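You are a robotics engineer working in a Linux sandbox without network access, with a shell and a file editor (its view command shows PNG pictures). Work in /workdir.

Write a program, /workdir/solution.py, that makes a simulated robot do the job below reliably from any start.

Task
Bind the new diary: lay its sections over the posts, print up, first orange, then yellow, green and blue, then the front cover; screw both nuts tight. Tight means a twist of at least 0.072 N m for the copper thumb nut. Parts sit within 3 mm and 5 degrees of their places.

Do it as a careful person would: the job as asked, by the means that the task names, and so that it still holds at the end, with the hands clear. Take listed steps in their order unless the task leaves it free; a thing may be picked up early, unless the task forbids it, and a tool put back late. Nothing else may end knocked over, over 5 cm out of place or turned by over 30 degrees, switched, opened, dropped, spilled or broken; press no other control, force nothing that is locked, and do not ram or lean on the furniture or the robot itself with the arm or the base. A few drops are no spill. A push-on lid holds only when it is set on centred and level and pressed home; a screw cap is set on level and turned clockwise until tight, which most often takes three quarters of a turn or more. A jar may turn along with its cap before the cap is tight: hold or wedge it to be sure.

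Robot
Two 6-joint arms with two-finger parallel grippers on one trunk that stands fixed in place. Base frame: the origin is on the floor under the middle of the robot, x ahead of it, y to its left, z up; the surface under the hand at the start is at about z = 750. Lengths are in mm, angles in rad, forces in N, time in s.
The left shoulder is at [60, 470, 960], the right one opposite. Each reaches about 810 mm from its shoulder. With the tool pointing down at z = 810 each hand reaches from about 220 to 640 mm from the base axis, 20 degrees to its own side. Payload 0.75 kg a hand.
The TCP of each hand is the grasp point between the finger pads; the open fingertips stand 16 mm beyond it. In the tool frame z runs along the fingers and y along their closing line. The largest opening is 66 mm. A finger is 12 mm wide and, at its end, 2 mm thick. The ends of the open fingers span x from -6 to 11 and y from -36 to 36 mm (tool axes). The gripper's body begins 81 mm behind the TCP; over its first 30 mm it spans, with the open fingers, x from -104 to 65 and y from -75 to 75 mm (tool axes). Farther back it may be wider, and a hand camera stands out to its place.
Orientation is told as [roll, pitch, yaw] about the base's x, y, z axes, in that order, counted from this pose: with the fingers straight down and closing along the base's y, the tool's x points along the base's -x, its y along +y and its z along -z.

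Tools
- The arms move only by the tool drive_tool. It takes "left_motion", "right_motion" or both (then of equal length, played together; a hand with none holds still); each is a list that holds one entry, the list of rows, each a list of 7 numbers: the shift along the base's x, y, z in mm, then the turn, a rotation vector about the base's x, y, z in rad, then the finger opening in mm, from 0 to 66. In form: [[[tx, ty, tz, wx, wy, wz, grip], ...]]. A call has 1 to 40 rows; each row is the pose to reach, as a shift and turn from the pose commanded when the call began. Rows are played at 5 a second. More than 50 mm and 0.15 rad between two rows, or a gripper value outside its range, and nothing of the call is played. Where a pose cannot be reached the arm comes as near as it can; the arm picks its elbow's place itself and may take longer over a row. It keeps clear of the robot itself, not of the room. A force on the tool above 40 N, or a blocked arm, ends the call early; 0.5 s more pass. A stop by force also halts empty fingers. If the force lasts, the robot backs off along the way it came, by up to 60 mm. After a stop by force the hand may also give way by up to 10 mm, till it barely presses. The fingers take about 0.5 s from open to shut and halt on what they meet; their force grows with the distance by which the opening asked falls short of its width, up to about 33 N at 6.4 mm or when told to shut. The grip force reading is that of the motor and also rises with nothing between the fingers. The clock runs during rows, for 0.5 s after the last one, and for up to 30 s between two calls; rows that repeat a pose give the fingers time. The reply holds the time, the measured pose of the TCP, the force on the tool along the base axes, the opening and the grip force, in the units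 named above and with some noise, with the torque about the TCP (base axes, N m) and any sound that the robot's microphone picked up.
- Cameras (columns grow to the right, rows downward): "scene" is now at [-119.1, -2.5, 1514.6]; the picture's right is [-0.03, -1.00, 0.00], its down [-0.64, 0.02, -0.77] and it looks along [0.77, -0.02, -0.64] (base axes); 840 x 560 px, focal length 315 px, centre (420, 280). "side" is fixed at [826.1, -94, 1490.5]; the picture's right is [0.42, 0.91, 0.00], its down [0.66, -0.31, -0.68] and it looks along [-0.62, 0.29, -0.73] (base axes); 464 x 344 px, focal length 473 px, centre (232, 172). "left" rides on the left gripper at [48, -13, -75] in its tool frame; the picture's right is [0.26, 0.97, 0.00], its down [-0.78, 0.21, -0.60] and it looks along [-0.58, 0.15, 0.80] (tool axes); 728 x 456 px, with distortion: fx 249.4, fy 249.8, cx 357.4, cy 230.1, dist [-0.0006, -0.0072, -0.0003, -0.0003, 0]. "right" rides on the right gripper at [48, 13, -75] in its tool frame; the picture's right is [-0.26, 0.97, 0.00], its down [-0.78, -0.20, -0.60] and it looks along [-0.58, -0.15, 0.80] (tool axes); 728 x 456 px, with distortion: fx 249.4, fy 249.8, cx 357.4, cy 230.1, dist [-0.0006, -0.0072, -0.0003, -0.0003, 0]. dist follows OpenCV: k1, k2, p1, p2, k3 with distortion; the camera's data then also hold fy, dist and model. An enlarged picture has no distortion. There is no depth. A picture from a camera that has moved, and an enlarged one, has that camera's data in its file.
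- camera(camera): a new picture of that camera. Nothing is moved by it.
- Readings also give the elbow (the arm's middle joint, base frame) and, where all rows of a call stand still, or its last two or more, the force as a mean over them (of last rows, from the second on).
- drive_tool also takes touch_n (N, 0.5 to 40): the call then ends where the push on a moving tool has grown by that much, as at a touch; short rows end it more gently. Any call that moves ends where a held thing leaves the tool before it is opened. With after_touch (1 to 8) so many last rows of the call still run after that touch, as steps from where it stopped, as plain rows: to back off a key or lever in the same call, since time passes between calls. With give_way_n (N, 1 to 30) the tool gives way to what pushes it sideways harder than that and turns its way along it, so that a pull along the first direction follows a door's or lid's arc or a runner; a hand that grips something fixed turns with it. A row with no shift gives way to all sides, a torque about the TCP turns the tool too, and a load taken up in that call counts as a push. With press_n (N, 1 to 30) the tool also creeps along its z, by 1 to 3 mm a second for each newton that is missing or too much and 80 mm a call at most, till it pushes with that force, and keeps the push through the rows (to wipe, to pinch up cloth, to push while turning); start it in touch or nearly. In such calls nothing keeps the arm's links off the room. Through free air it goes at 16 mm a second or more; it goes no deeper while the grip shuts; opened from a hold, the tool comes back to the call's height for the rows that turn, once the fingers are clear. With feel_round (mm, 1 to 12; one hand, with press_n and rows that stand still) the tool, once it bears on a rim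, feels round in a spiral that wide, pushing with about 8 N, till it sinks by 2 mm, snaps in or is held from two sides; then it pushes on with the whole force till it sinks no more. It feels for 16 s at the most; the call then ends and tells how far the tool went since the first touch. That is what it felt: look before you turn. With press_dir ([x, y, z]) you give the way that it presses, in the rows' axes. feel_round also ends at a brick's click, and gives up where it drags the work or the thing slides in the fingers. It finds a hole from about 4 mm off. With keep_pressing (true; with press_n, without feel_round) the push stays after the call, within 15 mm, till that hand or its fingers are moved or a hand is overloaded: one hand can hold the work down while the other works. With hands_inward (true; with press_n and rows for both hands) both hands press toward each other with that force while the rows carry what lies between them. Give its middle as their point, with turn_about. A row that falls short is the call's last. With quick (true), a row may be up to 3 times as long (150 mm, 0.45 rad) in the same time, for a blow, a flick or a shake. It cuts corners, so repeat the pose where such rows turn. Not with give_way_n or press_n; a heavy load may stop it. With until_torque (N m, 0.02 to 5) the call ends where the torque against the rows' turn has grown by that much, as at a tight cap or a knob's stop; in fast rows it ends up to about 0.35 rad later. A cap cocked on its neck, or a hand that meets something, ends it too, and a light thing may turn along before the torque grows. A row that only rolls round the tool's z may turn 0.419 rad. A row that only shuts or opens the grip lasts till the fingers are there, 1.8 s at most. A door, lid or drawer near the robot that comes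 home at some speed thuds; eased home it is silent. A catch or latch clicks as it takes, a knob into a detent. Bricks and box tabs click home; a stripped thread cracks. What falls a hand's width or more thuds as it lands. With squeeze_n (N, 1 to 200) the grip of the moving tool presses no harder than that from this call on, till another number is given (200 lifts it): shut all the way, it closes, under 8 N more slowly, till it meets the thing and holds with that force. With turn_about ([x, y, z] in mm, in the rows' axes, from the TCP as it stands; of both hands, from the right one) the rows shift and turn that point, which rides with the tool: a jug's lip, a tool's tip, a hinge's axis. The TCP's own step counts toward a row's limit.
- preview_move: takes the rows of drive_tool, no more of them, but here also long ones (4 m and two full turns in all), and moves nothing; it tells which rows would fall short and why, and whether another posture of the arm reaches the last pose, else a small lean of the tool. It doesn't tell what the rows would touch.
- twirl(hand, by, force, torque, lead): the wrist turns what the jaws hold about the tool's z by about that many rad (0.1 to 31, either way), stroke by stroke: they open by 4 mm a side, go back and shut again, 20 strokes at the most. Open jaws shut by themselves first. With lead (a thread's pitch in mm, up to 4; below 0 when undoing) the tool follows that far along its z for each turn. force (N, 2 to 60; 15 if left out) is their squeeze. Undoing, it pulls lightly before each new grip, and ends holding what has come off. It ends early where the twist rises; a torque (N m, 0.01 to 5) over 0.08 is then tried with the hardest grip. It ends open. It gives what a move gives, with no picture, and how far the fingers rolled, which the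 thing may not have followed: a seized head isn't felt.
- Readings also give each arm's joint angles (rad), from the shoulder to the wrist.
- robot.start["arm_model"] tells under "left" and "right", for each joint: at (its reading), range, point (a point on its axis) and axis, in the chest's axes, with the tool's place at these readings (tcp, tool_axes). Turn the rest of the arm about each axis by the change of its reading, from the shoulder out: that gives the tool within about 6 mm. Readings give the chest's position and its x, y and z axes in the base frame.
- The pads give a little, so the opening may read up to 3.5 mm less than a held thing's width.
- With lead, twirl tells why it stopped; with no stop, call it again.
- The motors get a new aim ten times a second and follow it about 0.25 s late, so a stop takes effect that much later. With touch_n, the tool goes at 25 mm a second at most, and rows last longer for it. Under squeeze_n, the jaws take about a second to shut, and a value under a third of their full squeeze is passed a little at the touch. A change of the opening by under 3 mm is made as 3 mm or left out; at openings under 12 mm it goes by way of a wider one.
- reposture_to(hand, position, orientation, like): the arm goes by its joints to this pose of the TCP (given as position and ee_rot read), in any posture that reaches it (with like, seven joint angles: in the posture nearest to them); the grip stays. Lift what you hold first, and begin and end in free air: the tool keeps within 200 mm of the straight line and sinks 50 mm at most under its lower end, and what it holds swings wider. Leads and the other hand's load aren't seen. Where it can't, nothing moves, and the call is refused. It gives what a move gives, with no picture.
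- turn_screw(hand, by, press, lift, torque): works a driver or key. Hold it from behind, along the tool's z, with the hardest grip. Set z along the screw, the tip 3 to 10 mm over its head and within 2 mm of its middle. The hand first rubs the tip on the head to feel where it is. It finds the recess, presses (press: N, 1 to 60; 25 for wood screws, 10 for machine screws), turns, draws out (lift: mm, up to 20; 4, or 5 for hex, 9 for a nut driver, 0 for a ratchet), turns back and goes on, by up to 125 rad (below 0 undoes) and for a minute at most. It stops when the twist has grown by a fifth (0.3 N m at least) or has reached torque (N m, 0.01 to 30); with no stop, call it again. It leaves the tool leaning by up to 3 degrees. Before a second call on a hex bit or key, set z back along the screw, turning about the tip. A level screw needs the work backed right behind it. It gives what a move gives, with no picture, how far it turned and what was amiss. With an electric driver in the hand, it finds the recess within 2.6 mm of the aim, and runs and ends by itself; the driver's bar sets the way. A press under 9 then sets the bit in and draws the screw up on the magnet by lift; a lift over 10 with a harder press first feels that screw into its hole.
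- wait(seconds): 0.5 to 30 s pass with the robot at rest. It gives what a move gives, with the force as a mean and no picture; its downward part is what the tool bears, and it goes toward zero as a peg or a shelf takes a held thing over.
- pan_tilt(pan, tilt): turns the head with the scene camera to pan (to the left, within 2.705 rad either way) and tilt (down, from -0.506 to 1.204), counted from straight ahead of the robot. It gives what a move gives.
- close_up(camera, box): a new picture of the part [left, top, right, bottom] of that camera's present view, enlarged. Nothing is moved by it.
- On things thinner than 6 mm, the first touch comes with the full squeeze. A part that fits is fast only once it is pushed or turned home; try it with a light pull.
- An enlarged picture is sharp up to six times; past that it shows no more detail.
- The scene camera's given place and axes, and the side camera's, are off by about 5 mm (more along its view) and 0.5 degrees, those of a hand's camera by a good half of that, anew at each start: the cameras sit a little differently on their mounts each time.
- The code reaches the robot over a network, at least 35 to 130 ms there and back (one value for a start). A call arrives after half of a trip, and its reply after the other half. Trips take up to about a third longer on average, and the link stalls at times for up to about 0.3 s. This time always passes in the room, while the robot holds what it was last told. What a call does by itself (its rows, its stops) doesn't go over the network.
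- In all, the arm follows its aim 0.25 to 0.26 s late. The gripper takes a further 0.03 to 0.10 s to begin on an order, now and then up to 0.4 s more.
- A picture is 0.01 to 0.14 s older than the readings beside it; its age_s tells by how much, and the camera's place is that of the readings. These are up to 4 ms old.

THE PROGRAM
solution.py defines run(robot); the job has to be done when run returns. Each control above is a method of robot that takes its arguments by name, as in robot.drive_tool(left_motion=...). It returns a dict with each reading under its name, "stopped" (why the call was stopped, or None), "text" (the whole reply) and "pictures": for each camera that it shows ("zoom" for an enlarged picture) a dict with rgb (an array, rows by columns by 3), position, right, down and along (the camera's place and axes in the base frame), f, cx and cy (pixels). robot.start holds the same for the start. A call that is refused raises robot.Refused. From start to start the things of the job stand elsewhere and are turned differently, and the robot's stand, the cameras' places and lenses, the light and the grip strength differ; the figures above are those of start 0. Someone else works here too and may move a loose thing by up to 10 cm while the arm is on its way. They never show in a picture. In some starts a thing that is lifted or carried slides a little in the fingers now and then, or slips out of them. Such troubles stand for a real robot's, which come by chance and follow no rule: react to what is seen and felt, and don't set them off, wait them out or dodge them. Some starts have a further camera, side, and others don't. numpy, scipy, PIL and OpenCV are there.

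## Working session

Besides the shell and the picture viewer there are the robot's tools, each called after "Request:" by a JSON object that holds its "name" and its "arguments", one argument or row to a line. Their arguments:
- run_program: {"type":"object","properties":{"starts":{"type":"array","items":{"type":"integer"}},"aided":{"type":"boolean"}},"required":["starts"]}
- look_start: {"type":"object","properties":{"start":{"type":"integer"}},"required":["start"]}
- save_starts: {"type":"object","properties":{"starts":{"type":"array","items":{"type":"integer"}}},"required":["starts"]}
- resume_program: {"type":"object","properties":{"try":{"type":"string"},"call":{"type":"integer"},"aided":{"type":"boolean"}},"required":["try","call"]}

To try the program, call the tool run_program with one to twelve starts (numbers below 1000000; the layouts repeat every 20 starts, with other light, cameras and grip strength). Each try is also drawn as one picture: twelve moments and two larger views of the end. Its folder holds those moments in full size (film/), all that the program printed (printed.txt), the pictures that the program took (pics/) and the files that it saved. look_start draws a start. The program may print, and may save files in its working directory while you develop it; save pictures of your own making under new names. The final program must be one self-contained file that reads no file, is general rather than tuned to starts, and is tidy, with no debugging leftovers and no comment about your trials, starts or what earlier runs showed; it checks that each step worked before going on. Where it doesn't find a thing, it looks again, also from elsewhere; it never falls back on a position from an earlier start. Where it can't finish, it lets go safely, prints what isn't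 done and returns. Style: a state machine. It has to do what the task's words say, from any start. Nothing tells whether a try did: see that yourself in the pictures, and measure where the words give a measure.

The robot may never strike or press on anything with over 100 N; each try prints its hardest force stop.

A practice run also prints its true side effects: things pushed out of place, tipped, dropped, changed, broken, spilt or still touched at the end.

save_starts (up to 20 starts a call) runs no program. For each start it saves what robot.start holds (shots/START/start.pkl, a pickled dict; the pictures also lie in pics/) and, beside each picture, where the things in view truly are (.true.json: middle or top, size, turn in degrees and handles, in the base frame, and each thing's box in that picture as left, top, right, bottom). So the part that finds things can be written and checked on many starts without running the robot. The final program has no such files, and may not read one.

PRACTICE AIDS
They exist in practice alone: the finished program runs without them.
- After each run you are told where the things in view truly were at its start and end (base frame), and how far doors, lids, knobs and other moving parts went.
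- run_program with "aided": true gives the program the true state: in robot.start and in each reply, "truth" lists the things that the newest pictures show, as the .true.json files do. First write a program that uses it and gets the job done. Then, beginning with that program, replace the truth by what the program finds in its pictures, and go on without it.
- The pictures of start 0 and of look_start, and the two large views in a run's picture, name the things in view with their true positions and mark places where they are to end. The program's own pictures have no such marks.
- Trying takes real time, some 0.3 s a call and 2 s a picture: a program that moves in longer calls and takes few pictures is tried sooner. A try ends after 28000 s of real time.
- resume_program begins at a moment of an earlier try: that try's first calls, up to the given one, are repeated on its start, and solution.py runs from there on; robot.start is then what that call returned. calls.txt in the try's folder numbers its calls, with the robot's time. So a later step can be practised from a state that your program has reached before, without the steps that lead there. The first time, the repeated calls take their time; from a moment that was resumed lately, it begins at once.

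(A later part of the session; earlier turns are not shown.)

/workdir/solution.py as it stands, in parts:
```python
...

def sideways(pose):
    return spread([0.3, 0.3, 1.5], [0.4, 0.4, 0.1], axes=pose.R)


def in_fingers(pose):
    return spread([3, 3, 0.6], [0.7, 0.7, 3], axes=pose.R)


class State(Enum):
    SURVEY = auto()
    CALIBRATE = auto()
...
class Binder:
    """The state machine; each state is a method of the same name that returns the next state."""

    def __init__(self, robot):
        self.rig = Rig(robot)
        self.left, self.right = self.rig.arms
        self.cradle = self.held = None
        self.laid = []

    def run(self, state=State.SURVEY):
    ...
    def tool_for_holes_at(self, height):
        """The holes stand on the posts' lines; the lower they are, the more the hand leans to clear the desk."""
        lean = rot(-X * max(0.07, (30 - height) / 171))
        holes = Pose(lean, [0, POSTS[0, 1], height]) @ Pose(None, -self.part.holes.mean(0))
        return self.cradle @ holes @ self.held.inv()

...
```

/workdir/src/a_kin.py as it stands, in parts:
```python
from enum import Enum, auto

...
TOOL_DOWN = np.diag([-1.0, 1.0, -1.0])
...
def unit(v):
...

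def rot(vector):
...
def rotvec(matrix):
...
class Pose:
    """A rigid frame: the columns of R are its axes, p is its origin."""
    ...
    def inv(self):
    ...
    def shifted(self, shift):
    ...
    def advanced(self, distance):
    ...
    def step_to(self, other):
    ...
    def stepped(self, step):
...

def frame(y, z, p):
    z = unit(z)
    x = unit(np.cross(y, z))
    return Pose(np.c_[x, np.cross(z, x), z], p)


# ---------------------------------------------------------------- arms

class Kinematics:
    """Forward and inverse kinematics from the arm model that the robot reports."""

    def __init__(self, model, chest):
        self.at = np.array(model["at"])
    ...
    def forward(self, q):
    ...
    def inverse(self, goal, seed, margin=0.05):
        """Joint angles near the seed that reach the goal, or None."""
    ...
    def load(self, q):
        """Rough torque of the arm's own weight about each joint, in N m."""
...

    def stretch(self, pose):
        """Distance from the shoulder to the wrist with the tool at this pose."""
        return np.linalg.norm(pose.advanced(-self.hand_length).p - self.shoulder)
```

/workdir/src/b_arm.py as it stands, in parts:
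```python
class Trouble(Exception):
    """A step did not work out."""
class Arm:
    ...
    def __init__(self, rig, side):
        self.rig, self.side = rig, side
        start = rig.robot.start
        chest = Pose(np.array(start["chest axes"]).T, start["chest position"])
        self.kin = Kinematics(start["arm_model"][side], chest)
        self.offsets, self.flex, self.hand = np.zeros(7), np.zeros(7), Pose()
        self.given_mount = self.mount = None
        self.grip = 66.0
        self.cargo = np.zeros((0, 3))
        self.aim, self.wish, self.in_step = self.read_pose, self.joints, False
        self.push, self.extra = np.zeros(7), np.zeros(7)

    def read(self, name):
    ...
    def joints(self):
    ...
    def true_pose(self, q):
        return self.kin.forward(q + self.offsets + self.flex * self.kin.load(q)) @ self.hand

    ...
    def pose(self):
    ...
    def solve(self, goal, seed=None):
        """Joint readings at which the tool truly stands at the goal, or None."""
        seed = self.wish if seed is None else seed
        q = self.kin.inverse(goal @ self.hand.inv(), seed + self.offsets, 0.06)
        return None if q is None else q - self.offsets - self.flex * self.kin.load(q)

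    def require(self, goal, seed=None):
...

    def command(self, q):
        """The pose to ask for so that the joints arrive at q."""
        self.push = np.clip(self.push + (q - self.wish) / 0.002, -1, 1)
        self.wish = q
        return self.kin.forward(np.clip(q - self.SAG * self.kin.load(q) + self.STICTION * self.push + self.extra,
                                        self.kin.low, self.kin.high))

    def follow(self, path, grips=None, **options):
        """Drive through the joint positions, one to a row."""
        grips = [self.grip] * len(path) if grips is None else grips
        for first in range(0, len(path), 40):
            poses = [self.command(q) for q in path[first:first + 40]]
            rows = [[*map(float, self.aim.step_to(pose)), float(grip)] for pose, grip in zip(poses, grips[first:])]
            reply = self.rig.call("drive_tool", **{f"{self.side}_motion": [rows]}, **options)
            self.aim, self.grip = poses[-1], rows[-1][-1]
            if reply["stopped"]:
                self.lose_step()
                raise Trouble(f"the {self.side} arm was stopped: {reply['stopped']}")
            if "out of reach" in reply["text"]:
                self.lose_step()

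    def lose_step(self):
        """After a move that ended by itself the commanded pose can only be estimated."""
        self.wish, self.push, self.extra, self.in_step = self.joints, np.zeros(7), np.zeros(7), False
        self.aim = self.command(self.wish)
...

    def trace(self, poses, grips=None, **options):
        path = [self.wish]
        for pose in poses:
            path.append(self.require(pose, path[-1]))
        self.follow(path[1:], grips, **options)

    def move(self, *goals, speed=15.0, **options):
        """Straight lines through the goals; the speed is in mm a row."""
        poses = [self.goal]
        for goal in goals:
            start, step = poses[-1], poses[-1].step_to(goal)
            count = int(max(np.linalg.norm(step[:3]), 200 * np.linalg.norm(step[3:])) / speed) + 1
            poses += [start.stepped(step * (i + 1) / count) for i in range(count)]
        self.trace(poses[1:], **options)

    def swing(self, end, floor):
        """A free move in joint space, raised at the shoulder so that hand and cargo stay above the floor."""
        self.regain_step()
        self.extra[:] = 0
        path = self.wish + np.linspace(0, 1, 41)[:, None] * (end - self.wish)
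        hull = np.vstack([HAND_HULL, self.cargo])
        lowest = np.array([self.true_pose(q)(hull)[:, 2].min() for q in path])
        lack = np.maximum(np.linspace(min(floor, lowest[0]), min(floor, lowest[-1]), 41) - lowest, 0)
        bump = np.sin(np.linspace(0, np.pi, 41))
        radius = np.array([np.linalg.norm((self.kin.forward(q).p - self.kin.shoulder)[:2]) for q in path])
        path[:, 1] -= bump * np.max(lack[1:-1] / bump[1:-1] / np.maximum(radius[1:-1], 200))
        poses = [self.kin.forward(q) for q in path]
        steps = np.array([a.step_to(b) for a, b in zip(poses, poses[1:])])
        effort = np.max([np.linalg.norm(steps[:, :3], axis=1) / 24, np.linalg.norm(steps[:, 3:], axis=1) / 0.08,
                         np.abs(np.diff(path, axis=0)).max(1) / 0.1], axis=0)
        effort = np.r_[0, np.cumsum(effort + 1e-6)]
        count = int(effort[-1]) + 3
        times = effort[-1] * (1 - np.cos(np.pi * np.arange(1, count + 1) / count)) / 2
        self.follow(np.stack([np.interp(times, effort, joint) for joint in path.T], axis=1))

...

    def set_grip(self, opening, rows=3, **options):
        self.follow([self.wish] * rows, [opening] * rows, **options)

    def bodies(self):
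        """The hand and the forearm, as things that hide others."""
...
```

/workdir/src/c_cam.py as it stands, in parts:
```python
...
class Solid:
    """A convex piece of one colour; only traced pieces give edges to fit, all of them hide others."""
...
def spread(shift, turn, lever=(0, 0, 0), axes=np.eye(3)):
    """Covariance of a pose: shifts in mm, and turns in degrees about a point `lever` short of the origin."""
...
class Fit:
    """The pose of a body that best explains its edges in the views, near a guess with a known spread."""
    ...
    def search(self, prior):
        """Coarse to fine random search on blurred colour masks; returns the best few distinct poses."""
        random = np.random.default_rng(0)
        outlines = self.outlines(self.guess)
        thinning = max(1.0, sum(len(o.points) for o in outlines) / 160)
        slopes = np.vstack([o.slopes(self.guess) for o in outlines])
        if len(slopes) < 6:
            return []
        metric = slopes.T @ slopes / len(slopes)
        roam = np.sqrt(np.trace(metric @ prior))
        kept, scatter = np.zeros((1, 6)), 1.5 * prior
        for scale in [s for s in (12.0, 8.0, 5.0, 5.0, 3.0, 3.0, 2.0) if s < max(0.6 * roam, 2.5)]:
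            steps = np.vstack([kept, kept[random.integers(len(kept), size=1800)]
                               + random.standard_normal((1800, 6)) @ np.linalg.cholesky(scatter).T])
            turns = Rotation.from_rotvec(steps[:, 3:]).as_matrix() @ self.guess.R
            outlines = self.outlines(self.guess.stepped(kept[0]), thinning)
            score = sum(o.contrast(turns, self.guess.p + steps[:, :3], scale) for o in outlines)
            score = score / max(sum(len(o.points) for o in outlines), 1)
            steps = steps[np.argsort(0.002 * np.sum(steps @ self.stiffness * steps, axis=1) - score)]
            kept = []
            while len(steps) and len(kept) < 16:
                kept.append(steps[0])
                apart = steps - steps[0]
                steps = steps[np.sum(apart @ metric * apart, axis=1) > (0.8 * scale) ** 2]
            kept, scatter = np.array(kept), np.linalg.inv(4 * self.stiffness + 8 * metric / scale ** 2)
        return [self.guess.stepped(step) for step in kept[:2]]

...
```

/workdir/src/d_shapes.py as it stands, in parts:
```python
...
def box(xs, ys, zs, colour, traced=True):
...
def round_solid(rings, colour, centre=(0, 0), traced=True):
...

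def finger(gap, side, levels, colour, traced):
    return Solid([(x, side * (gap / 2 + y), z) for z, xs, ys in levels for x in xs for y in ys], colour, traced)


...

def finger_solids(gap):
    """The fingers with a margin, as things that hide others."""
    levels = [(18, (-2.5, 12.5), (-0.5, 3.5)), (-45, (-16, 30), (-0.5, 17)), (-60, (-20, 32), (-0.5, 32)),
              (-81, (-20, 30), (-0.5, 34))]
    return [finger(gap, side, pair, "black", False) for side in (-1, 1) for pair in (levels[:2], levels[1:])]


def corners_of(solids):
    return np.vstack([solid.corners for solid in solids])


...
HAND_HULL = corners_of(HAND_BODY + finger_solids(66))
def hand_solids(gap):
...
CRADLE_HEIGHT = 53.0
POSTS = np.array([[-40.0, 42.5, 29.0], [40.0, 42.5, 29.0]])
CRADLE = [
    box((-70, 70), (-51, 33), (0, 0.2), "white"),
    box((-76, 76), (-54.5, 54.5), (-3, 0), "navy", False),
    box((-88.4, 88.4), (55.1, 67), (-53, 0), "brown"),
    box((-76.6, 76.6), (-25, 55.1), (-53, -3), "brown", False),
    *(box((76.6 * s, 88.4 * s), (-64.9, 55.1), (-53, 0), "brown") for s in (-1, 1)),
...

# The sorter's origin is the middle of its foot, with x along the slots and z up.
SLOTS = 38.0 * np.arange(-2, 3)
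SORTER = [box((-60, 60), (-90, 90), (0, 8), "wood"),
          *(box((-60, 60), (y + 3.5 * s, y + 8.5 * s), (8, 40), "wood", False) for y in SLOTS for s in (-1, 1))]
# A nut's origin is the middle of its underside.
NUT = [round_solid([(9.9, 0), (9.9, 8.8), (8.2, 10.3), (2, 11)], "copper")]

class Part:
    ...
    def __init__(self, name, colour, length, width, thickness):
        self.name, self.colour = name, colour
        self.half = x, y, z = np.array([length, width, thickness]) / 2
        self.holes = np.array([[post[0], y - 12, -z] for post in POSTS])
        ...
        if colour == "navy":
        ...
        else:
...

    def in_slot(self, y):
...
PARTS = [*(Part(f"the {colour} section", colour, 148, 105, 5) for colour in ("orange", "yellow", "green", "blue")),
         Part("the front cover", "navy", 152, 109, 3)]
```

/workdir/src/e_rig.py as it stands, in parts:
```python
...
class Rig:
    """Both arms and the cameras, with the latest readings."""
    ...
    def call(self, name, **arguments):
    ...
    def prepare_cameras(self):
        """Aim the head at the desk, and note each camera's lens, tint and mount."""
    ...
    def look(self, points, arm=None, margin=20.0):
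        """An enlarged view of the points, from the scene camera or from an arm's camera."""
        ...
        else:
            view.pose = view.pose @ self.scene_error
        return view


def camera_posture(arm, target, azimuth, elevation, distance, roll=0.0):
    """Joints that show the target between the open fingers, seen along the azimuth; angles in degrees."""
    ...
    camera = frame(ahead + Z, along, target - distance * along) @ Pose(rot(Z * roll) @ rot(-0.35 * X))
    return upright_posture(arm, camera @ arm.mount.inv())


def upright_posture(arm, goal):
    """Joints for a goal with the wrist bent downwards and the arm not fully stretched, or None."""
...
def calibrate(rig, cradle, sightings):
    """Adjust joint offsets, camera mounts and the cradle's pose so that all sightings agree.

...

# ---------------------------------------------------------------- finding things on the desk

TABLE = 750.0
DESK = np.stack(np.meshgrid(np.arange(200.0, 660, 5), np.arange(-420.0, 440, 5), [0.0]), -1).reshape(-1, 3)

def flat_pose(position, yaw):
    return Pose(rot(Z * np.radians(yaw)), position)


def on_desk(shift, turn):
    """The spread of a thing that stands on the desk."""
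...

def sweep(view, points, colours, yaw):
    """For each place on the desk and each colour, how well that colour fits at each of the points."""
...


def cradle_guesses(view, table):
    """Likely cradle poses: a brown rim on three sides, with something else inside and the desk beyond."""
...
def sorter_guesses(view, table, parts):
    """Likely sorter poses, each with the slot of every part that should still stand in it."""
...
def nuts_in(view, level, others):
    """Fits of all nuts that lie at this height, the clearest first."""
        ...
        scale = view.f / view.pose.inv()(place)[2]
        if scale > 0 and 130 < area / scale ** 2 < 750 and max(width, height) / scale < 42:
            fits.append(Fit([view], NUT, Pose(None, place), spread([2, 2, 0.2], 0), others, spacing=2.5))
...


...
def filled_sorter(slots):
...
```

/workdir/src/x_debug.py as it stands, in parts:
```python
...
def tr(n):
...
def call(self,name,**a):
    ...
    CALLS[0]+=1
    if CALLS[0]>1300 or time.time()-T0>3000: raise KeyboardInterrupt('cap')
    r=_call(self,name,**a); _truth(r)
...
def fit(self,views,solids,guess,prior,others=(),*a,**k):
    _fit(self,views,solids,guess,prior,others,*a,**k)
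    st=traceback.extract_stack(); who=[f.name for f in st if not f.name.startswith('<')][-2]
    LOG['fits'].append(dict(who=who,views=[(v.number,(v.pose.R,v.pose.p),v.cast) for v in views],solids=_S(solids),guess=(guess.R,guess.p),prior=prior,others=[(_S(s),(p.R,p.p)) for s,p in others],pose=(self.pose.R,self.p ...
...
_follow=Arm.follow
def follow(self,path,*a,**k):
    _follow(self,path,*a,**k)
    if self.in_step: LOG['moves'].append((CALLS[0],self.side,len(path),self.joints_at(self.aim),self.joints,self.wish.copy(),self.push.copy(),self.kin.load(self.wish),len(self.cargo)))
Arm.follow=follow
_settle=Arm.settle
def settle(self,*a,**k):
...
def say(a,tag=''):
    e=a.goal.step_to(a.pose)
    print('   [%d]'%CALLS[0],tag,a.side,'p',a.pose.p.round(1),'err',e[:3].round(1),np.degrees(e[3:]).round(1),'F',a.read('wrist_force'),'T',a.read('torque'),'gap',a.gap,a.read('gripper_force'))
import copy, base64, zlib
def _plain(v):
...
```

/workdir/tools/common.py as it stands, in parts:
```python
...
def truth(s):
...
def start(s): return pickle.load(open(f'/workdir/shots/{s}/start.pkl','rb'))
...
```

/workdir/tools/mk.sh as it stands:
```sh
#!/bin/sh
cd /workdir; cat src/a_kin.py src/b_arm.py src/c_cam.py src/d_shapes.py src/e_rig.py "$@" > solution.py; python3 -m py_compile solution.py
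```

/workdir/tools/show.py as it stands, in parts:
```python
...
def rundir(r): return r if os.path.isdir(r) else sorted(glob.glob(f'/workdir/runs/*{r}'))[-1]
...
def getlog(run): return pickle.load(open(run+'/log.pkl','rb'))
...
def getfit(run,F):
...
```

```bash
cd /workdir && cat tools/common.py | head -60; cat > tmp/q2.py <<'EOF'
import sys; sys.path.insert(0,'/workdir/tools')
from show import *
np.set_printoptions(precision=2,suppress=True,linewidth=170)
class Rb: pass
for r in ['011_start0','012_start11','012_start2','012_start5']:
    run=rundir(r); log=getlog(run); S=log['snaps']; n=[k for k,v in S.items() if v[0]=='calibrate'][0]; st=S[n][1]
    rb=Rb(); rb.start=pickle.load(open('/workdir/shots/%s/start.pkl'%r.split('start')[1],'rb'))
    rig=Rig(rb)
    for a,d in zip(rig.arms,st[2:]): a.given_mount=a.mount=Pose(*d['given_mount'][1:])
    sights=[]
    for F in log['fits']:
        if F['who']!='calibrate': continue
        vs,So,g,pr,oth=getfit(run,F); f=Fit(vs,So,g,pr,oth); num=F['views'][0][0]
        side=[v[1] for v in log['views'] if v[0]==num][0]; arm=side and getattr(rig,side)
        if arm:
            q=[m[4] for m in log['moves'] if m[0]<num and m[1]==side][-1]
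            vs[0].joints=arm.kin.inverse(vs[0].pose@arm.given_mount.inv(),q,-0.1)
        if f.quality>0.55: sights.append((arm,vs[0],f,So[0].colour=='black'))
    cr=Pose(*st[0]['cradle'][1:])
    for use in (True,False):
        c,m=calibrate(rig,cr,[s for s in sights if use or not s[3]])
        print(r,use,c.p,m.round(1))
        for a in rig.arms: print('    ',a.side,a.hand.p,a.mount.p-a.given_mount.p,np.degrees(a.offsets),np.degrees(a.flex))
EOF
time python3 tmp/q2.py
```

```text
import json,glob,pickle,sys
import numpy as np
np.set_printoptions(precision=2,suppress=True,linewidth=170)
def truth(s):
    T={'nuts':[]}
    for f in sorted(glob.glob(f'/workdir/shots/{s}/pics/*.true.json')):
        for t in json.load(open(f))['things']:
            if 'nut' in t['name']:
                if t['centre'] not in T['nuts']: T['nuts'].append(t['centre'])
            else: T[t['name']]=t
    return T
def start(s): return pickle.load(open(f'/workdir/shots/{s}/start.pkl','rb'))
def loadpic(f):
    from PIL import Image
    d=json.load(open(f[:-4]+'.json')); d={k:(np.array(v) if isinstance(v,list) else v) for k,v in d.items()}
    d['rgb']=np.array(Image.open(f).convert('RGB')); return d
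def draw(view,solids,pose,others=(),k=2,img=None,crop=True,spacing=5.0,Outline=None):
    import cv2
    o=Outline(view,solids,pose,others,spacing)
    off,cl=o.measure(pose,2.5)
    im=cv2.resize(view.rgb,None,fx=k,fy=k,interpolation=cv2.INTER_CUBIC) if img is None else img
    u=view.project(pose(o.points))
    for p,d,c in zip(u,off,cl):
        col=(0,255,0) if c>0.3 and abs(d)<1 else (255,0,255) if c>0.3 else (255,0,0)
        cv2.circle(im,tuple(np.round(((p+.5)*k-.5)*16).astype(int)),20,col,-1,cv2.LINE_AA,4)
    if crop and len(u):
        a=np.maximum((u.min(0)-25)*k,0).astype(int); b=((u.max(0)+25)*k).astype(int); im=im[a[1]:b[1],a[0]:b[0]]
    return im
def sheet(ims,cols,w,h,out='/workdir/tmp/m.png',labels=None):
    import cv2
    rows=(len(ims)+cols-1)//cols; M=np.zeros((rows*h,cols*w,3),np.uint8)
    for i,im in enumerate(ims):
        k=min(w/im.shape[1],h/im.shape[0]); im=cv2.resize(im,(int(im.shape[1]*k),int(im.shape[0]*k)),interpolation=cv2.INTER_AREA if k<1 else cv2.INTER_CUBIC)
        y,x=i//cols*h,i%cols*w; M[y:y+im.shape[0],x:x+im.shape[1]]=im
        if labels: cv2.putText(M,str(labels[i]),(x+2,y+12),0,0.42,(255,0,255),1,cv2.LINE_AA)
    cv2.imwrite(out,M[:,:,::-1])
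011_start0 True [411.63 -43.49 803.4 ] [0.8 1.3 2.1 1.9 2.8 1.1 1.1 1.5 1.3 1.9 0.6 0.7 0.6 0.5 1.2 1.3 0.7 0.3 1.2 0.3 0.7 0.6 0.7]
     left [-0.48 -0.91  0.16] [-2.6   2.59  2.95] [ 0.2   0.63  0.   -0.29 -2.72 -0.41 -0.53] [ 0.   -0.    0.   -0.03 -0.59  0.17  0.  ]
     right [-0.03  0.14  0.85] [-3.15 -2.58  0.49] [ 0.12  0.12  0.   -0.23  0.61 -2.31  3.01] [ 0.    0.    0.   -0.05 -0.08 -0.05  0.  ]
011_start0 False [411.74 -43.02 803.2 ] [0.8 1.4 1.7 2.9 1.1 1.3 1.4 1.6 0.8 0.6 1.2 1.2 0.8 1.  0.3 0.7 0.6]
     left [-0.43  0.15  0.39] [-2.71  0.91  2.43] [ 0.16  0.66  0.   -0.27 -2.71 -0.39 -0.35] [ 0.    0.    0.   -0.03 -0.6   0.13  0.  ]
     right [-0.48 -0.29  0.28] [-2.98 -1.78  1.76] [ 0.14  0.08  0.   -0.19  0.61 -2.37  3.07] [ 0.   -0.    0.   -0.05 -0.01  0.04  0.  ]
012_start11 True [ 300.92 -150.15  801.58] [0.3 0.8 0.6 1.1 0.8 2.1 1.7 1.3 1.7 0.5 1.4 0.6 1.7 1.2 1.  1.1 1.5 0.7 1.5 1.6 0.5]
     left [-1.18 -0.24  0.09] [-0.48  3.09  1.05] [ 0.78  0.23  0.    0.33 -0.44 -1.31 -1.59] [ 0.   -0.    0.   -0.06 -0.09  0.08  0.  ]
     right [-0.79  0.93  0.92] [-4.19  0.56  3.79] [ 1.52  0.22  0.    0.48 -5.36  0.7  -0.45] [ 0.   -0.02  0.   -0.06  0.15  0.13  0.  ]
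012_start11 False [ 301.03 -150.15  801.47] [0.3 0.9 1.1 0.8 2.1 1.5 1.3 1.6 1.5 0.7 1.2 0.9 1.1 1.3 0.7 1.4 0.5]
     left [-0.25  0.38  0.18] [-1.59  2.38  1.1 ] [ 0.77  0.22  0.    0.35 -0.43 -1.34 -1.28] [ 0.   -0.01  0.   -0.05 -0.06  0.06  0.  ]
     right [-0.68  0.23  0.68] [-4.27  1.45  4.28] [ 1.51  0.2   0.    0.5  -5.36  0.68 -0.17] [ 0.   -0.02  0.   -0.06  0.16  0.17  0.  ]
012_start2 True [ 400.47 -193.24  802.78] [0.6 1.3 0.4 1.3 2.4 1.7 0.3 1.5 1.3 1.5 0.5 0.8 0.4 0.5 1.4 1.4 0.7 0.4 1.1 0.6 0.9 0.4 0.9]
     left [-0.9  -0.22 -0.19] [0.05 4.03 1.52] [ 0.93  0.41  0.    0.51 -3.49  1.59  0.74] [ 0.   -0.04  0.   -0.08  0.16  0.08  0.  ]
     right [-0.98  0.98  0.69] [ 0.48 -0.31 -2.43] [ 1.04  0.14  0.   -0.19 -1.17  1.14 -1.48] [ 0.   -0.01  0.   -0.05  0.24  0.17  0.  ]
012_start2 False [ 400.91 -192.77  802.5 ] [0.6 1.3 1.3 2.3 1.8 1.3 1.3 1.4 0.8 0.4 1.2 1.1 1.  0.9 0.6 1.1 0.9]
     left [-0.13  0.47  0.14] [-0.79  2.94  0.88] [ 0.88  0.44  0.    0.51 -3.49  1.59  0.75] [ 0.   -0.04  0.   -0.08  0.13  0.04  0.  ]
     right [-0.14  0.1  -0.12] [-0.87  0.62 -0.77] [ 1.05  0.08  0.   -0.11 -1.17  1.06 -1.2 ] [ 0.   -0.03  0.   -0.06  0.27  0.31  0.  ]
012_start5 True [457.53 -47.92 802.27] [0.4 0.9 0.7 0.5 1.2 0.4 1.9 0.7 0.5 0.5 0.8 0.7 1.6 1.4 1.  0.5 0.7 0.8 0.7 0.8 0.5 1.1]
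     left [-0.46 -0.4  -0.1 ] [ 1.6  -3.1  -2.49] [-0.78 -0.32  0.    0.07  2.13 -1.01  1.01] [ 0.    0.02  0.    0.03 -0.19 -0.08  0.  ]
     right [-0.29 -0.01  0.14] [-1.02  1.94  3.6 ] [ 0.72  0.    0.    0.   -1.76 -1.12  1.01] [ 0.    0.02  0.   -0.02  0.09 -0.02  0.  ]
012_start5 False [457.6  -48.46 802.35] [0.4 0.9 0.7 0.4 1.4 1.9 0.7 0.5 0.7 0.8 1.5 1.  0.5 0.8 0.8 0.7 1.2]
     left [ 0.13 -0.47 -0.29] [ 0.79 -2.95 -1.8 ] [-0.76 -0.35  0.    0.07  2.13 -1.07  1.34] [ 0.    0.02  0.    0.04 -0.14 -0.04  0.  ]
     right [-0.19  0.32  0.44] [-1.2   1.99  2.76] [ 0.68  0.01  0.   -0.01 -1.76 -1.08  0.95] [ 0.    0.03  0.   -0.02  0.05 -0.07  0.  ]
real	0m47.344s
user	0m52.728s
sys	0m1.489s
```

```bash
cd /workdir && cp -r src tmp/keep/src_v1 && python3 - <<'EOF'
import re
def sub(f,a,b,n=1):
    s=open(f).read(); assert s.count(a)>=1,(f,a); open(f,'w').write(s.replace(a,b))
# kinematics / arm
sub('src/a_kin.py','from enum import Enum, auto','from contextlib import suppress\nfrom enum import Enum, auto')
sub('src/a_kin.py','''def frame(y, z, p):''','''def flat_pose(position, yaw):
    return Pose(rot(Z * np.radians(yaw)), position)


def frame(y, z, p):''')
sub('src/a_kin.py','''# ---------------------------------------------------------------- arms
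''','''# ---------------------------------------------------------------- arms

LONGEST_STRETCH = 598.0    # from shoulder to wrist, with the elbow still a little bent
FREE_AIR = 890.0           # nothing on the desk stands higher

''')
sub('src/a_kin.py','''    def stretch(self, pose):
        """Distance from the shoulder to the wrist with the tool at this pose."""
        return np.linalg.norm(pose.advanced(-self.hand_length).p - self.shoulder)
''','''    def overreach(self, pose, spare=0.0):
        """The level shift by which a tool pose lies beyond the arm's length; zero if it is within."""
        span = pose.advanced(-self.hand_length).p - self.shoulder
        level = span * [1, 1, 0]
        longest = np.sqrt(max((LONGEST_STRETCH - spare) ** 2 - span[2] ** 2, 0))
        return unit(level) * max(np.linalg.norm(level) - longest, 0)
''')
f='src/b_arm.py'
sub(f,'self.offsets, self.flex, self.hand = np.zeros(7), np.zeros(7), Pose()','self.offsets, self.flex = np.zeros(7), np.zeros(7)')
sub(f,' @ self.hand.inv()','');sub(f,' @ self.hand','')
sub(f,'''        self.cargo = np.zeros((0, 3))
''','''        self.cargo, self.berth = np.zeros((0, 3)), None
''')
sub(f,'''        """Drive through the joint positions, one to a row."""''','''        """Drive through the joint positions, one to a row; returns False if a rising twist ended the move."""''')
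sub(f,'''                self.lose_step()
                raise Trouble(f"the {self.side} arm was stopped: {reply['stopped']}")
            if "out of reach" in reply["text"]:
                self.lose_step()
''','''                self.lose_step()
                if "torque grew" in reply["stopped"]:
                    return False
                raise Trouble(f"the {self.side} arm was stopped: {reply['stopped']}")
            if "out of reach" in reply["text"]:
                self.lose_step()
        return True
''')
sub(f,'''    def command(self, q):''','''    def upright(self, goal):
        """Joints for a goal with the wrist bent downwards and the arm not fully stretched, or None."""
        if self.kin.overreach(goal, -4).any():
            return None
        for roll in (0, -2, 2):
            q = self.solve(goal, np.array([0.8, 0.2, 0, 1.6, 0, 1.3, roll]))
            if q is not None and q[5] > 0.15:
                return q
        return None

    def raised(self, pose, height):
        """The pose lifted, and drawn towards the shoulder as far as the arm's length demands."""
        pose = pose.shifted(Z * height)
        return pose.shifted(-self.kin.overreach(pose, -2))

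    def command(self, q):''')
sub(f,'''    def trace(self, poses, grips=None, **options):
        path = [self.wish]
        for pose in poses:
            path.append(self.require(pose, path[-1]))
        self.follow(path[1:], grips, **options)

    def move(self, *goals, speed=15.0, **options):
        """Straight lines through the goals; the speed is in mm a row."""
        poses = [self.goal]
        for goal in goals:
            start, step = poses[-1], poses[-1].step_to(goal)
            count = int(max(np.linalg.norm(step[:3]), 200 * np.linalg.norm(step[3:])) / speed) + 1
            poses += [start.stepped(step * (i + 1) / count) for i in range(count)]
        self.trace(poses[1:], **options)

    def swing(self, end, floor):
        """A free move in joint space, raised at the shoulder so that hand and cargo stay above the floor."""
''','''    def move(self, *goals, speed=15.0):
        """Straight lines through the goals; the speed is in mm a row."""
        path = [self.wish]
        for start, goal in zip([self.goal, *goals], goals):
            step = start.step_to(goal)
            count = int(max(np.linalg.norm(step[:3]), 200 * np.linalg.norm(step[3:])) / speed) + 1
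            for i in range(count):
                path.append(self.require(start.stepped(step * (i + 1) / count), path[-1]))
        self.follow(path[1:])

    def lowest(self, q):
        return self.true_pose(q)(np.vstack([HAND_HULL, self.cargo]))[:, 2].min()

    def rise(self):
        """Straight up into free air, slowly at first."""
        start, lack = self.goal, FREE_AIR + 5 - self.lowest(self.wish)
        if lack > 10:
            self.move(self.raised(start, min(lack, 40)), speed=5)
        if lack > 50:
            self.move(self.raised(start, 20 + lack / 2), self.raised(start, lack))

    def swing(self, end):
        """A free move in joint space, raised at the shoulder so that hand and cargo stay in free air."""
        if end is None:
            raise Trouble(f"the {self.side} arm does not reach")
''')
sub(f,'''        hull = np.vstack([HAND_HULL, self.cargo])
        lowest = np.array([self.true_pose(q)(hull)[:, 2].min() for q in path])
        lack = np.maximum(np.linspace(min(floor, lowest[0]), min(floor, lowest[-1]), 41) - lowest, 0)
''','''        lowest = np.array([self.lowest(q) for q in path])
        lack = np.maximum(np.linspace(*np.minimum(lowest[[0, -1]], FREE_AIR), 41) - lowest, 0)
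''')
sub(f,'''    def set_grip(self, opening, rows=3, **options):
        self.follow([self.wish] * rows, [opening] * rows, **options)
''','''    def roll(self, angle, speed, **options):
        """Turn the last joint alone to the angle, at so many rad a row; returns False if a twist stopped it."""
        angles = np.linspace(self.wish[6], angle, int(abs(angle - self.wish[6]) / speed) + 2)[1:]
        return self.follow([np.r_[self.wish[:6], value] for value in angles], **options)

    def twist_after(self, turn):
        """The twist that the wrist gives at the end of a short, slow clockwise turn, in N m."""
        self.roll(self.wish[6] + turn, 0.06)
        twists = [self.read("torque")[2]]
        for _ in range(3):
            self.rig.call("wait", seconds=0.5)
            twists.append(self.read("torque")[2])
        return float(np.mean(twists))

    def set_grip(self, opening):
        self.grip = opening
        self.follow([self.wish] * 3)

    def holds(self, width):
        return self.grip == 0 and max(width - 3.5, 0.8) < self.gap < width + 3

    def confirm(self, width, name):
        if not self.holds(width):
            raise Trouble(f"the {self.side} hand does not hold {name}")

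    def grasp(self, width, name):
        self.set_grip(0)
        if not self.holds(width):
            self.set_grip(0)
        self.confirm(width, name)

    def release(self, opening):
        self.cargo, self.berth = np.zeros((0, 3)), None
        self.set_grip(opening)
''')
sub(f,'def follow(self, path, grips=None, **options):','def follow(self, path, **options):')
sub(f,'''        grips = [self.grip] * len(path) if grips is None else grips
''','')
sub(f,'''rows = [[*map(float, self.aim.step_to(pose)), float(grip)] for pose, grip in zip(poses, grips[first:])]''','''rows = [[*map(float, self.aim.step_to(pose)), float(self.grip)] for pose in poses]''')
sub(f,'self.aim, self.grip = poses[-1], rows[-1][-1]','self.aim = poses[-1]')
# fit
sub('src/c_cam.py','return [self.guess.stepped(step) for step in kept[:2]]','return [self.guess, *(self.guess.stepped(step) for step in kept[:2])]')
# shapes
s=open('src/d_shapes.py').read()
a=s.index('def finger(gap'); b=s.index('def corners_of')
s=s[:a]+'''def finger_solids(gap):
    """The fingers with a small margin."""
    levels = [(17, (-2.5, 11), (0, 3)), (-45, (-16, 30), (0, 17)), (-60, (-20, 32), (-0.5, 32)),
              (-81, (-20, 30), (-0.5, 34))]
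    return [Solid([(x, side * (gap / 2 + y), z) for z, xs, ys in piece for x in xs for y in ys], "black", False)
            for side in (-1, 1) for piece in (levels[:2], levels[1:])]


'''+s[b:]
s=s.replace('''NUT = [round''','''NUT_WIDTH = 20.0
NUT = [round''').replace('''# The sorter's origin''','''POST_TIP = [round_solid([(2.5, -6), (2.5, -1), (1.5, 0)], "copper")]

# The sorter's origin''')
s=s.replace('''        self.name, self.colour = name, colour
''','''        self.name, self.colour, self.thickness = name, colour, thickness
''')
s=s.rstrip('\n')+'\nSTACK_HEIGHT = sum(part.thickness for part in PARTS)\n'
open('src/d_shapes.py','w').write(s)
# rig
s=open('src/e_rig.py').read()
a=s.index('    return upright_posture(arm, camera'); b=s.index('# ---------------------------------------------------------------- finding')
s=s[:a]+'''    q = arm.upright(camera @ arm.mount.inv())
    return q if q is not None and arm.lowest(q) > FREE_AIR else None


def first(candidates):
    return next((candidate for candidate in candidates if candidate is not None), None)


def adjust(rig, cradle, sightings):
    """Adjust joint offsets, camera mounts and the cradle's pose so that all sightings of the cradle agree.

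    A sighting is (arm or None, view, fit). Returns the cradle's pose and each sighting's misfit.
    """
    degree = np.radians(1)
    arm_scale = np.r_[degree * np.array([1, 1, 0, 1, 2, 2, 2]), degree * np.array([0, .15, 0, .15, .5, .5, 0]),
                      [2.5] * 3, [0.5 * degree] * 3]
    scale = np.r_[15, 15, 2, 0, 0, 3 * degree, 5, 5, 8, [0.5 * degree] * 3, arm_scale, arm_scale]
    free = scale > 0
    records = [(arm, view, view.pose.inv() @ fit.pose, arm and arm.kin.load(view.joints),
                np.linalg.inv(np.linalg.cholesky(4 * fit.covariance + spread(0.35 if arm else 0.1, 0.15))))
               for arm, view, fit in sightings]

    def errors(numbers):
        values = np.zeros(len(scale))
        values[free] = numbers * scale[free]
        placed, rig.scene_error = cradle.stepped(values[:6]), Pose().stepped(values[6:12])
        for arm, own in zip(rig.arms, np.split(values[12:], 2)):
            arm.offsets, arm.flex, arm.mount = own[:7], own[7:14], arm.given_mount.stepped(own[14:])
        rows = []
        for arm, view, seen, load, whiten in records:
            camera = (arm.kin.forward(view.joints + arm.offsets + arm.flex * load) @ arm.mount if arm
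                      else view.given_pose @ rig.scene_error)
            rows.append(whiten @ placed.step_to(camera @ seen))
        return placed, np.array(rows)

    def residuals(numbers):
        rows = errors(numbers)[1]
        return np.r_[(rows / (1 + np.sum(rows ** 2, axis=1, keepdims=True) / 16) ** 0.3).ravel(), numbers]

    placed, rows = errors(least_squares(residuals, np.zeros(free.sum()), max_nfev=30, ftol=1e-4).x)
    return placed, np.linalg.norm(rows, axis=1)


'''+s[b:]
s=s.replace('''            view.pose = view.pose @ self.scene_error''','''            view.given_pose, view.pose = view.pose, view.pose @ self.scene_error''')
s=s.replace('''def flat_pose(position, yaw):
    return Pose(rot(Z * np.radians(yaw)), position)


''','''def locate(name, views, solids, guess, prior, others, least=0.4, spacing=5.0):
    """The pose of a thing near the guess; the search is widened once before the thing counts as missing."""
    fit = Fit(views, solids, guess, prior, others, spacing)
    if fit.quality < least + 0.15:
        wider = Fit(views, solids, guess, 12 * prior, others, spacing)
        fit = wider if wider.quality > fit.quality + 0.12 else fit
    if fit.quality < least:
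        raise Trouble(f"{name} is not where it was expected")
    return fit.pose


''')
open('src/e_rig.py','w').write(s)
EOF
cat > src/f_job.py <<'EOF'


# ---------------------------------------------------------------- grasps

def direction(degrees):
    return np.array([np.cos(np.radians(degrees)), np.sin(np.radians(degrees)), 0])


# Tool poses in a part's frame: the left hand takes a corner, the right hand the fore edge.
LEFT_GRASP = frame(-Z, direction(140), [63, -41, 0])
RIGHT_GRASP = frame(Z, direction(68), [-20, -44, 0])
HAND_OVER_POSE = Pose(np.c_[Y, -Z, -X], [320, -30, 962])
CRADLE_GRASP, CRADLE_WALL = frame(X, Y - Z, [-74.5, -67, -20]), 28.0

# Rough joint angles that select the arm's posture.
LEFT_AT_SORTER = np.array([1.5, 0.2, 0, 1.8, -0.9, 1.2, 1.8])
LEFT_AT_HAND_OVER = np.array([0.8, 0.2, 0, 1.8, 0.9, 0.7, -1.3])
RIGHT_AT_HAND_OVER = np.array([0.9, 0.2, 0, 1.5, 0.3, 1.2, -0.7])
RIGHT_AT_CRADLE = np.array([0.6, 0.4, 0, 2.0, 2.4, 1.2, -1.4])

NUT_OPENING = 34.0
HAND_POINTS = np.vstack([a + share * (b - a) for solid in hand_solids(NUT_OPENING)
                         for a, b in solid.corners[solid.edges[:, 2:]] for share in np.linspace(0, 1, 9)])


def nut_grasp(tilt):
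    """Tool pose in a nut's frame, leaning by so many degrees, with the finger tips just above the underside."""
    axes = rot(Y * np.radians(tilt)) @ TOOL_DOWN
    tool = Pose(axes, 7 * Z - (2.5 if tilt else 0.0) * axes[:, 0])
    return tool.advanced((1.5 - tool([[-5, 0, 16], [10, 0, 16]])[:, 2].min()) / axes[2, 2])


def clearance(points, obstacles):
    """A lower bound on the distance of the points from the obstacles."""
    return min((pose.inv()(points) @ solid.planes[:, :3].T + solid.planes[:, 3]).max(1).min()
               for solids, pose in obstacles for solid in solids)


def roomiest_grasp(arm, place, tilt, obstacles):
    """The tool pose round a nut at the place that leaves the hand most room, or None."""
    tools = [flat_pose(place, yaw) @ nut_grasp(tilt) for yaw in range(0, 360, 10)]
    rated = [(min(clearance(tool(HAND_POINTS), obstacles), 25), tool)
             for tool in tools if not arm.kin.overreach(tool, 3).any()]
    rated.sort(key=lambda entry: tuple(-np.array([entry[0], -entry[1].R[0, 0]])))
    return first(tool for room, tool in rated if room > 6 and unstrained(arm.upright(tool)))


def unstrained(q):
    return q is not None and abs(q[6]) < 2.8


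# ---------------------------------------------------------------- the job

TIGHT = 0.072           # N m
TWIST_DOUBT = 0.04      # N m by which a twist measured at the motor may be off
STROKE = 0.75 * np.pi   # the wrist rolls from -STROKE to STROKE, so each grip lies across the one before
MOST_STEPS, MOST_SETBACKS = 150, 12


class State(Enum):
    SURVEY = auto()
    CALIBRATE = auto()
    CHOOSE = auto()
    FETCH = auto()
    HAND_OVER = auto()
    THREAD = auto()
    LOWER = auto()
    CHECK_PART = auto()
    SLIDE_CRADLE = auto()
    FIND_NUT = auto()
    PICK_NUT = auto()
    PASS_NUT = auto()
    SET_NUT = auto()
    REGRIP_NUT = auto()
    TIGHTEN = auto()
    RECOVER = auto()
    FINISH = auto()


class Binder:
    """The state machine; each state is a method of the same name that returns the next state."""

    def __init__(self, robot):
        self.rig = Rig(robot)
        self.left, self.right = self.rig.arms
        self.cradle = self.sorter = None     # poses on the desk
        self.calibrated = False
        self.held = None                     # pose of the carried thing in the tool's frame
        self.laid = []                       # poses of the parts on the posts, in the cradle's frame
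        self.loose_nuts, self.relay = [], None
        self.post = None                     # number of the post that is being worked on
        self.screwed, self.twists = {}, {}   # by post: height of the nut's underside, twist that it has borne
        self.slide, self.slid = np.zeros(3), np.zeros(3)
        self.failed = []

    def run(self, state=State.SURVEY):
        for _ in range(MOST_STEPS):
            if state is State.FINISH or len(self.failed) > MOST_SETBACKS:
                break
            try:
                state = getattr(self, state.name.lower())()
            except Trouble as trouble:
                print(f"{state.name}: {trouble}")
                self.failed.append(state)
                state = State.RECOVER
        self.finish()

    # ---- what is known

    @property
    def part(self):
        return PARTS[len(self.laid)]

    @property
    def table(self):
        return self.cradle.p[2] - CRADLE_HEIGHT if self.cradle else TABLE

    @property
    def stack_top(self):
        return sum(part.thickness for part in PARTS[:len(self.laid)])

    def on_post(self, post, height):
        return self.cradle([*POSTS[post, :2], height])

    def arm_bodies(self):
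        return self.left.bodies() + self.right.bodies()

    def stack(self):
        return ([(part.solids, self.cradle @ pose) for part, pose in zip(PARTS, self.laid)]
                + [(NUT, Pose(None, self.on_post(post, height))) for post, height in self.screwed.items()])

    def put_cradle(self, pose):
        self.cradle = flat_pose([*pose.p[:2], self.table + CRADLE_HEIGHT], np.degrees(rotvec(pose.R)[2]))

    # ---- looking

    def park(self, *arms):
        for arm in arms:
            rest = arm.upright(Pose(TOOL_DOWN, [270, 440 * np.sign(arm.kin.shoulder[1]), 1030]))
            if np.abs(rest - arm.wish).max() > 0.1:
                arm.rise()
                arm.swing(rest)

    def desk_view(self):
        return self.rig.look(np.array([DESK.min(0), DESK.max(0), DESK.min(0) * [1, -1, 1]]) + Z * TABLE, margin=40)

    def desk_views(self):
        """The desk as the head sees it, and then, for as long as more is asked for, as the hands see it."""
        self.park(self.right, self.left)
        yield self.desk_view()
        for arm, side in ((self.left, 1), (self.right, -1)):
            for x, y in ((300, 60), (480, 60), (500, 250), (300, 250)):
                target = np.array([x, side * y, self.table])
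                bearing = np.degrees(np.arctan2(*(target - arm.kin.shoulder)[1::-1]))
                q = first(camera_posture(arm, target, bearing, elevation, 330) for elevation in (90, 80, 70, 60))
                if q is not None and arm.grip:
                    arm.grip = 66
                    arm.swing(q)
                    yield self.rig.look(target, arm, margin=150)
            self.park(arm)

    def find_cradle(self):
        for view in self.desk_views():
            around = self.arm_bodies()
            fit = max((Fit([view], CRADLE, guess, on_desk(8, 4),
                           around + [(part.solids, guess @ pose) for part, pose in zip(PARTS, self.laid)])
                       for guess in [self.cradle, *cradle_guesses(view, self.table)] if guess),
                      key=lambda fit: fit.quality)
            if fit.quality > 0.35:
                self.put_cradle(fit.pose)
                return
        raise Trouble("the cradle was not found")

    def watch_posts(self):
        """Bring the left camera to where it sees the spine from the side."""
        spine = self.cradle(POSTS.mean(0))
        self.left.grip = 66
        self.left.swing(first(camera_posture(self.left, spine, -80, elevation, distance)
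                              for elevation in (38, 30) for distance in range(220, 600, 20)))

    def sight_part(self, guess):
        """The present part's pose, measured against the cradle from the head and from the left hand."""
        rig, part = self.rig, self.part
        points = np.vstack([guess(part.corners), self.cradle(corners_of(CRADLE))])
        views = [rig.look(points, None, 8), rig.look(points, self.left, 8)]
        around = self.arm_bodies() + self.stack() + [(part.solids, guess)]
        self.put_cradle(locate("the cradle", views, CRADLE, self.cradle, on_desk(2, 1), around, 0.25))
        for view in views:
            fit = Fit([view], CRADLE, self.cradle, spread(0.7, 0.15), around)
            view.pose = self.cradle @ fit.pose.inv() @ view.pose
        around = self.arm_bodies() + self.stack() + [(CRADLE, self.cradle)]
        return locate(part.name, views, part.solids, guess, spread(2, 2), around)

    def sight_holes(self):
        """Measure how the right hand holds the part; returns its holes' places from the tops of the posts."""
        seen = self.sight_part(self.right.pose @ self.held)
        self.held = self.right.pose.inv() @ seen
        return (self.cradle.inv() @ seen)(self.part.holes) - POSTS

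    def sight_nut(self, arm, place, doubt):
        view = self.rig.look(place + 5 * Z, arm, 15 + 4 * doubt)
        return locate("the nut", [view], NUT, Pose(None, place), spread([doubt, doubt, 0.1], 0), arm.bodies(),
                      0.22, spacing=3).p

    # ---- getting ready

    def survey(self):
        self.park(self.right, self.left)
        self.rig.prepare_cameras()
        self.find_cradle()
        return State.CALIBRATE

    def calibrate(self):
        """Each hand looks at the cradle from many sides, which shows how far its joints read wrong."""
        rig, cradle = self.rig, self.cradle
        corners = cradle(corners_of(CRADLE))
        view = rig.look(corners)
        sightings = [(None, view, Fit([view], CRADLE, cradle, spread(5, 0.6, cradle.p - view.pose.p)))]
        for arm in rig.arms:
            reach = cradle.p - arm.kin.shoulder
            bearing, side = np.degrees(np.arctan2(reach[1], reach[0])), np.sign(reach[1])
            for turn, elevation, roll in ((0, 75, -100), (-40, 50, -40), (35, 45, 0), (0, 85, 0),
                                          (0, 40, 20), (-35, 65, 70), (30, 60, 110), (0, 75, 150)):
                q = first(camera_posture(arm, cradle.p, bearing + side * turn, elevation - 0.12 * farther,
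                                         230 + farther, side * roll) for farther in range(0, 290, 20))
                if q is not None:
                    arm.swing(q)
                    view = rig.look(corners, arm, margin=35)
                    prior = spread(5, 3, cradle.p - view.pose.p)
                    sightings.append((arm, view, Fit([view], CRADLE, cradle, prior, arm.bodies())))
            self.park(arm)
        sightings = [sighting for sighting in sightings if sighting[2].quality > 0.45]
        while all(sum(s[0] is arm for s in sightings) >= count for arm, count in zip((None, *rig.arms), (1, 4, 4))):
            self.cradle, misfits = adjust(rig, cradle, sightings)
            if misfits.max() < 4.5:
                self.calibrated = True
                return State.CHOOSE
            del sightings[misfits.argmax()]
        raise Trouble("the cameras do not agree on the cradle")

    def choose(self):
        """The next piece of work."""
        if len(self.laid) < len(PARTS):
            return State.FETCH
        self.post = first(post for post in (*self.screwed, 1, 0) if post not in self.twists)
        if self.post is None:
            self.slide = -self.slid
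            return State.SLIDE_CRADLE if np.linalg.norm(self.slid) > 25 else State.FINISH
        tool = Pose(None, self.cradle(POSTS[self.post])) @ nut_grasp(0)
        if self.right.kin.overreach(tool).any():
            self.slide = -self.right.kin.overreach(tool, 5)
            return State.SLIDE_CRADLE
        return State.REGRIP_NUT if self.post in self.screwed else State.FIND_NUT

    # ---- laying the parts

    def find_sorter(self):
        """Returns the slot of each part that is still to be laid."""
        for view in self.desk_views():
            arms = self.arm_bodies()
            fit, slots = max(((Fit([view], filled_sorter(slots), guess, on_desk(8, 4), arms), slots)
                              for guess, slots in sorter_guesses(view, self.table, PARTS[len(self.laid):])),
                             key=lambda entry: entry[0].quality)
            if fit.quality > 0.5:
                self.sorter = fit.pose
                return slots
        raise Trouble("the sorter with the remaining parts was not found")

    def fetch(self):
        """The left hand draws the part out of the sorter."""
        rig, left, part = self.rig, self.left, self.part
        slots = self.find_sorter()
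        self.park(self.right, left)
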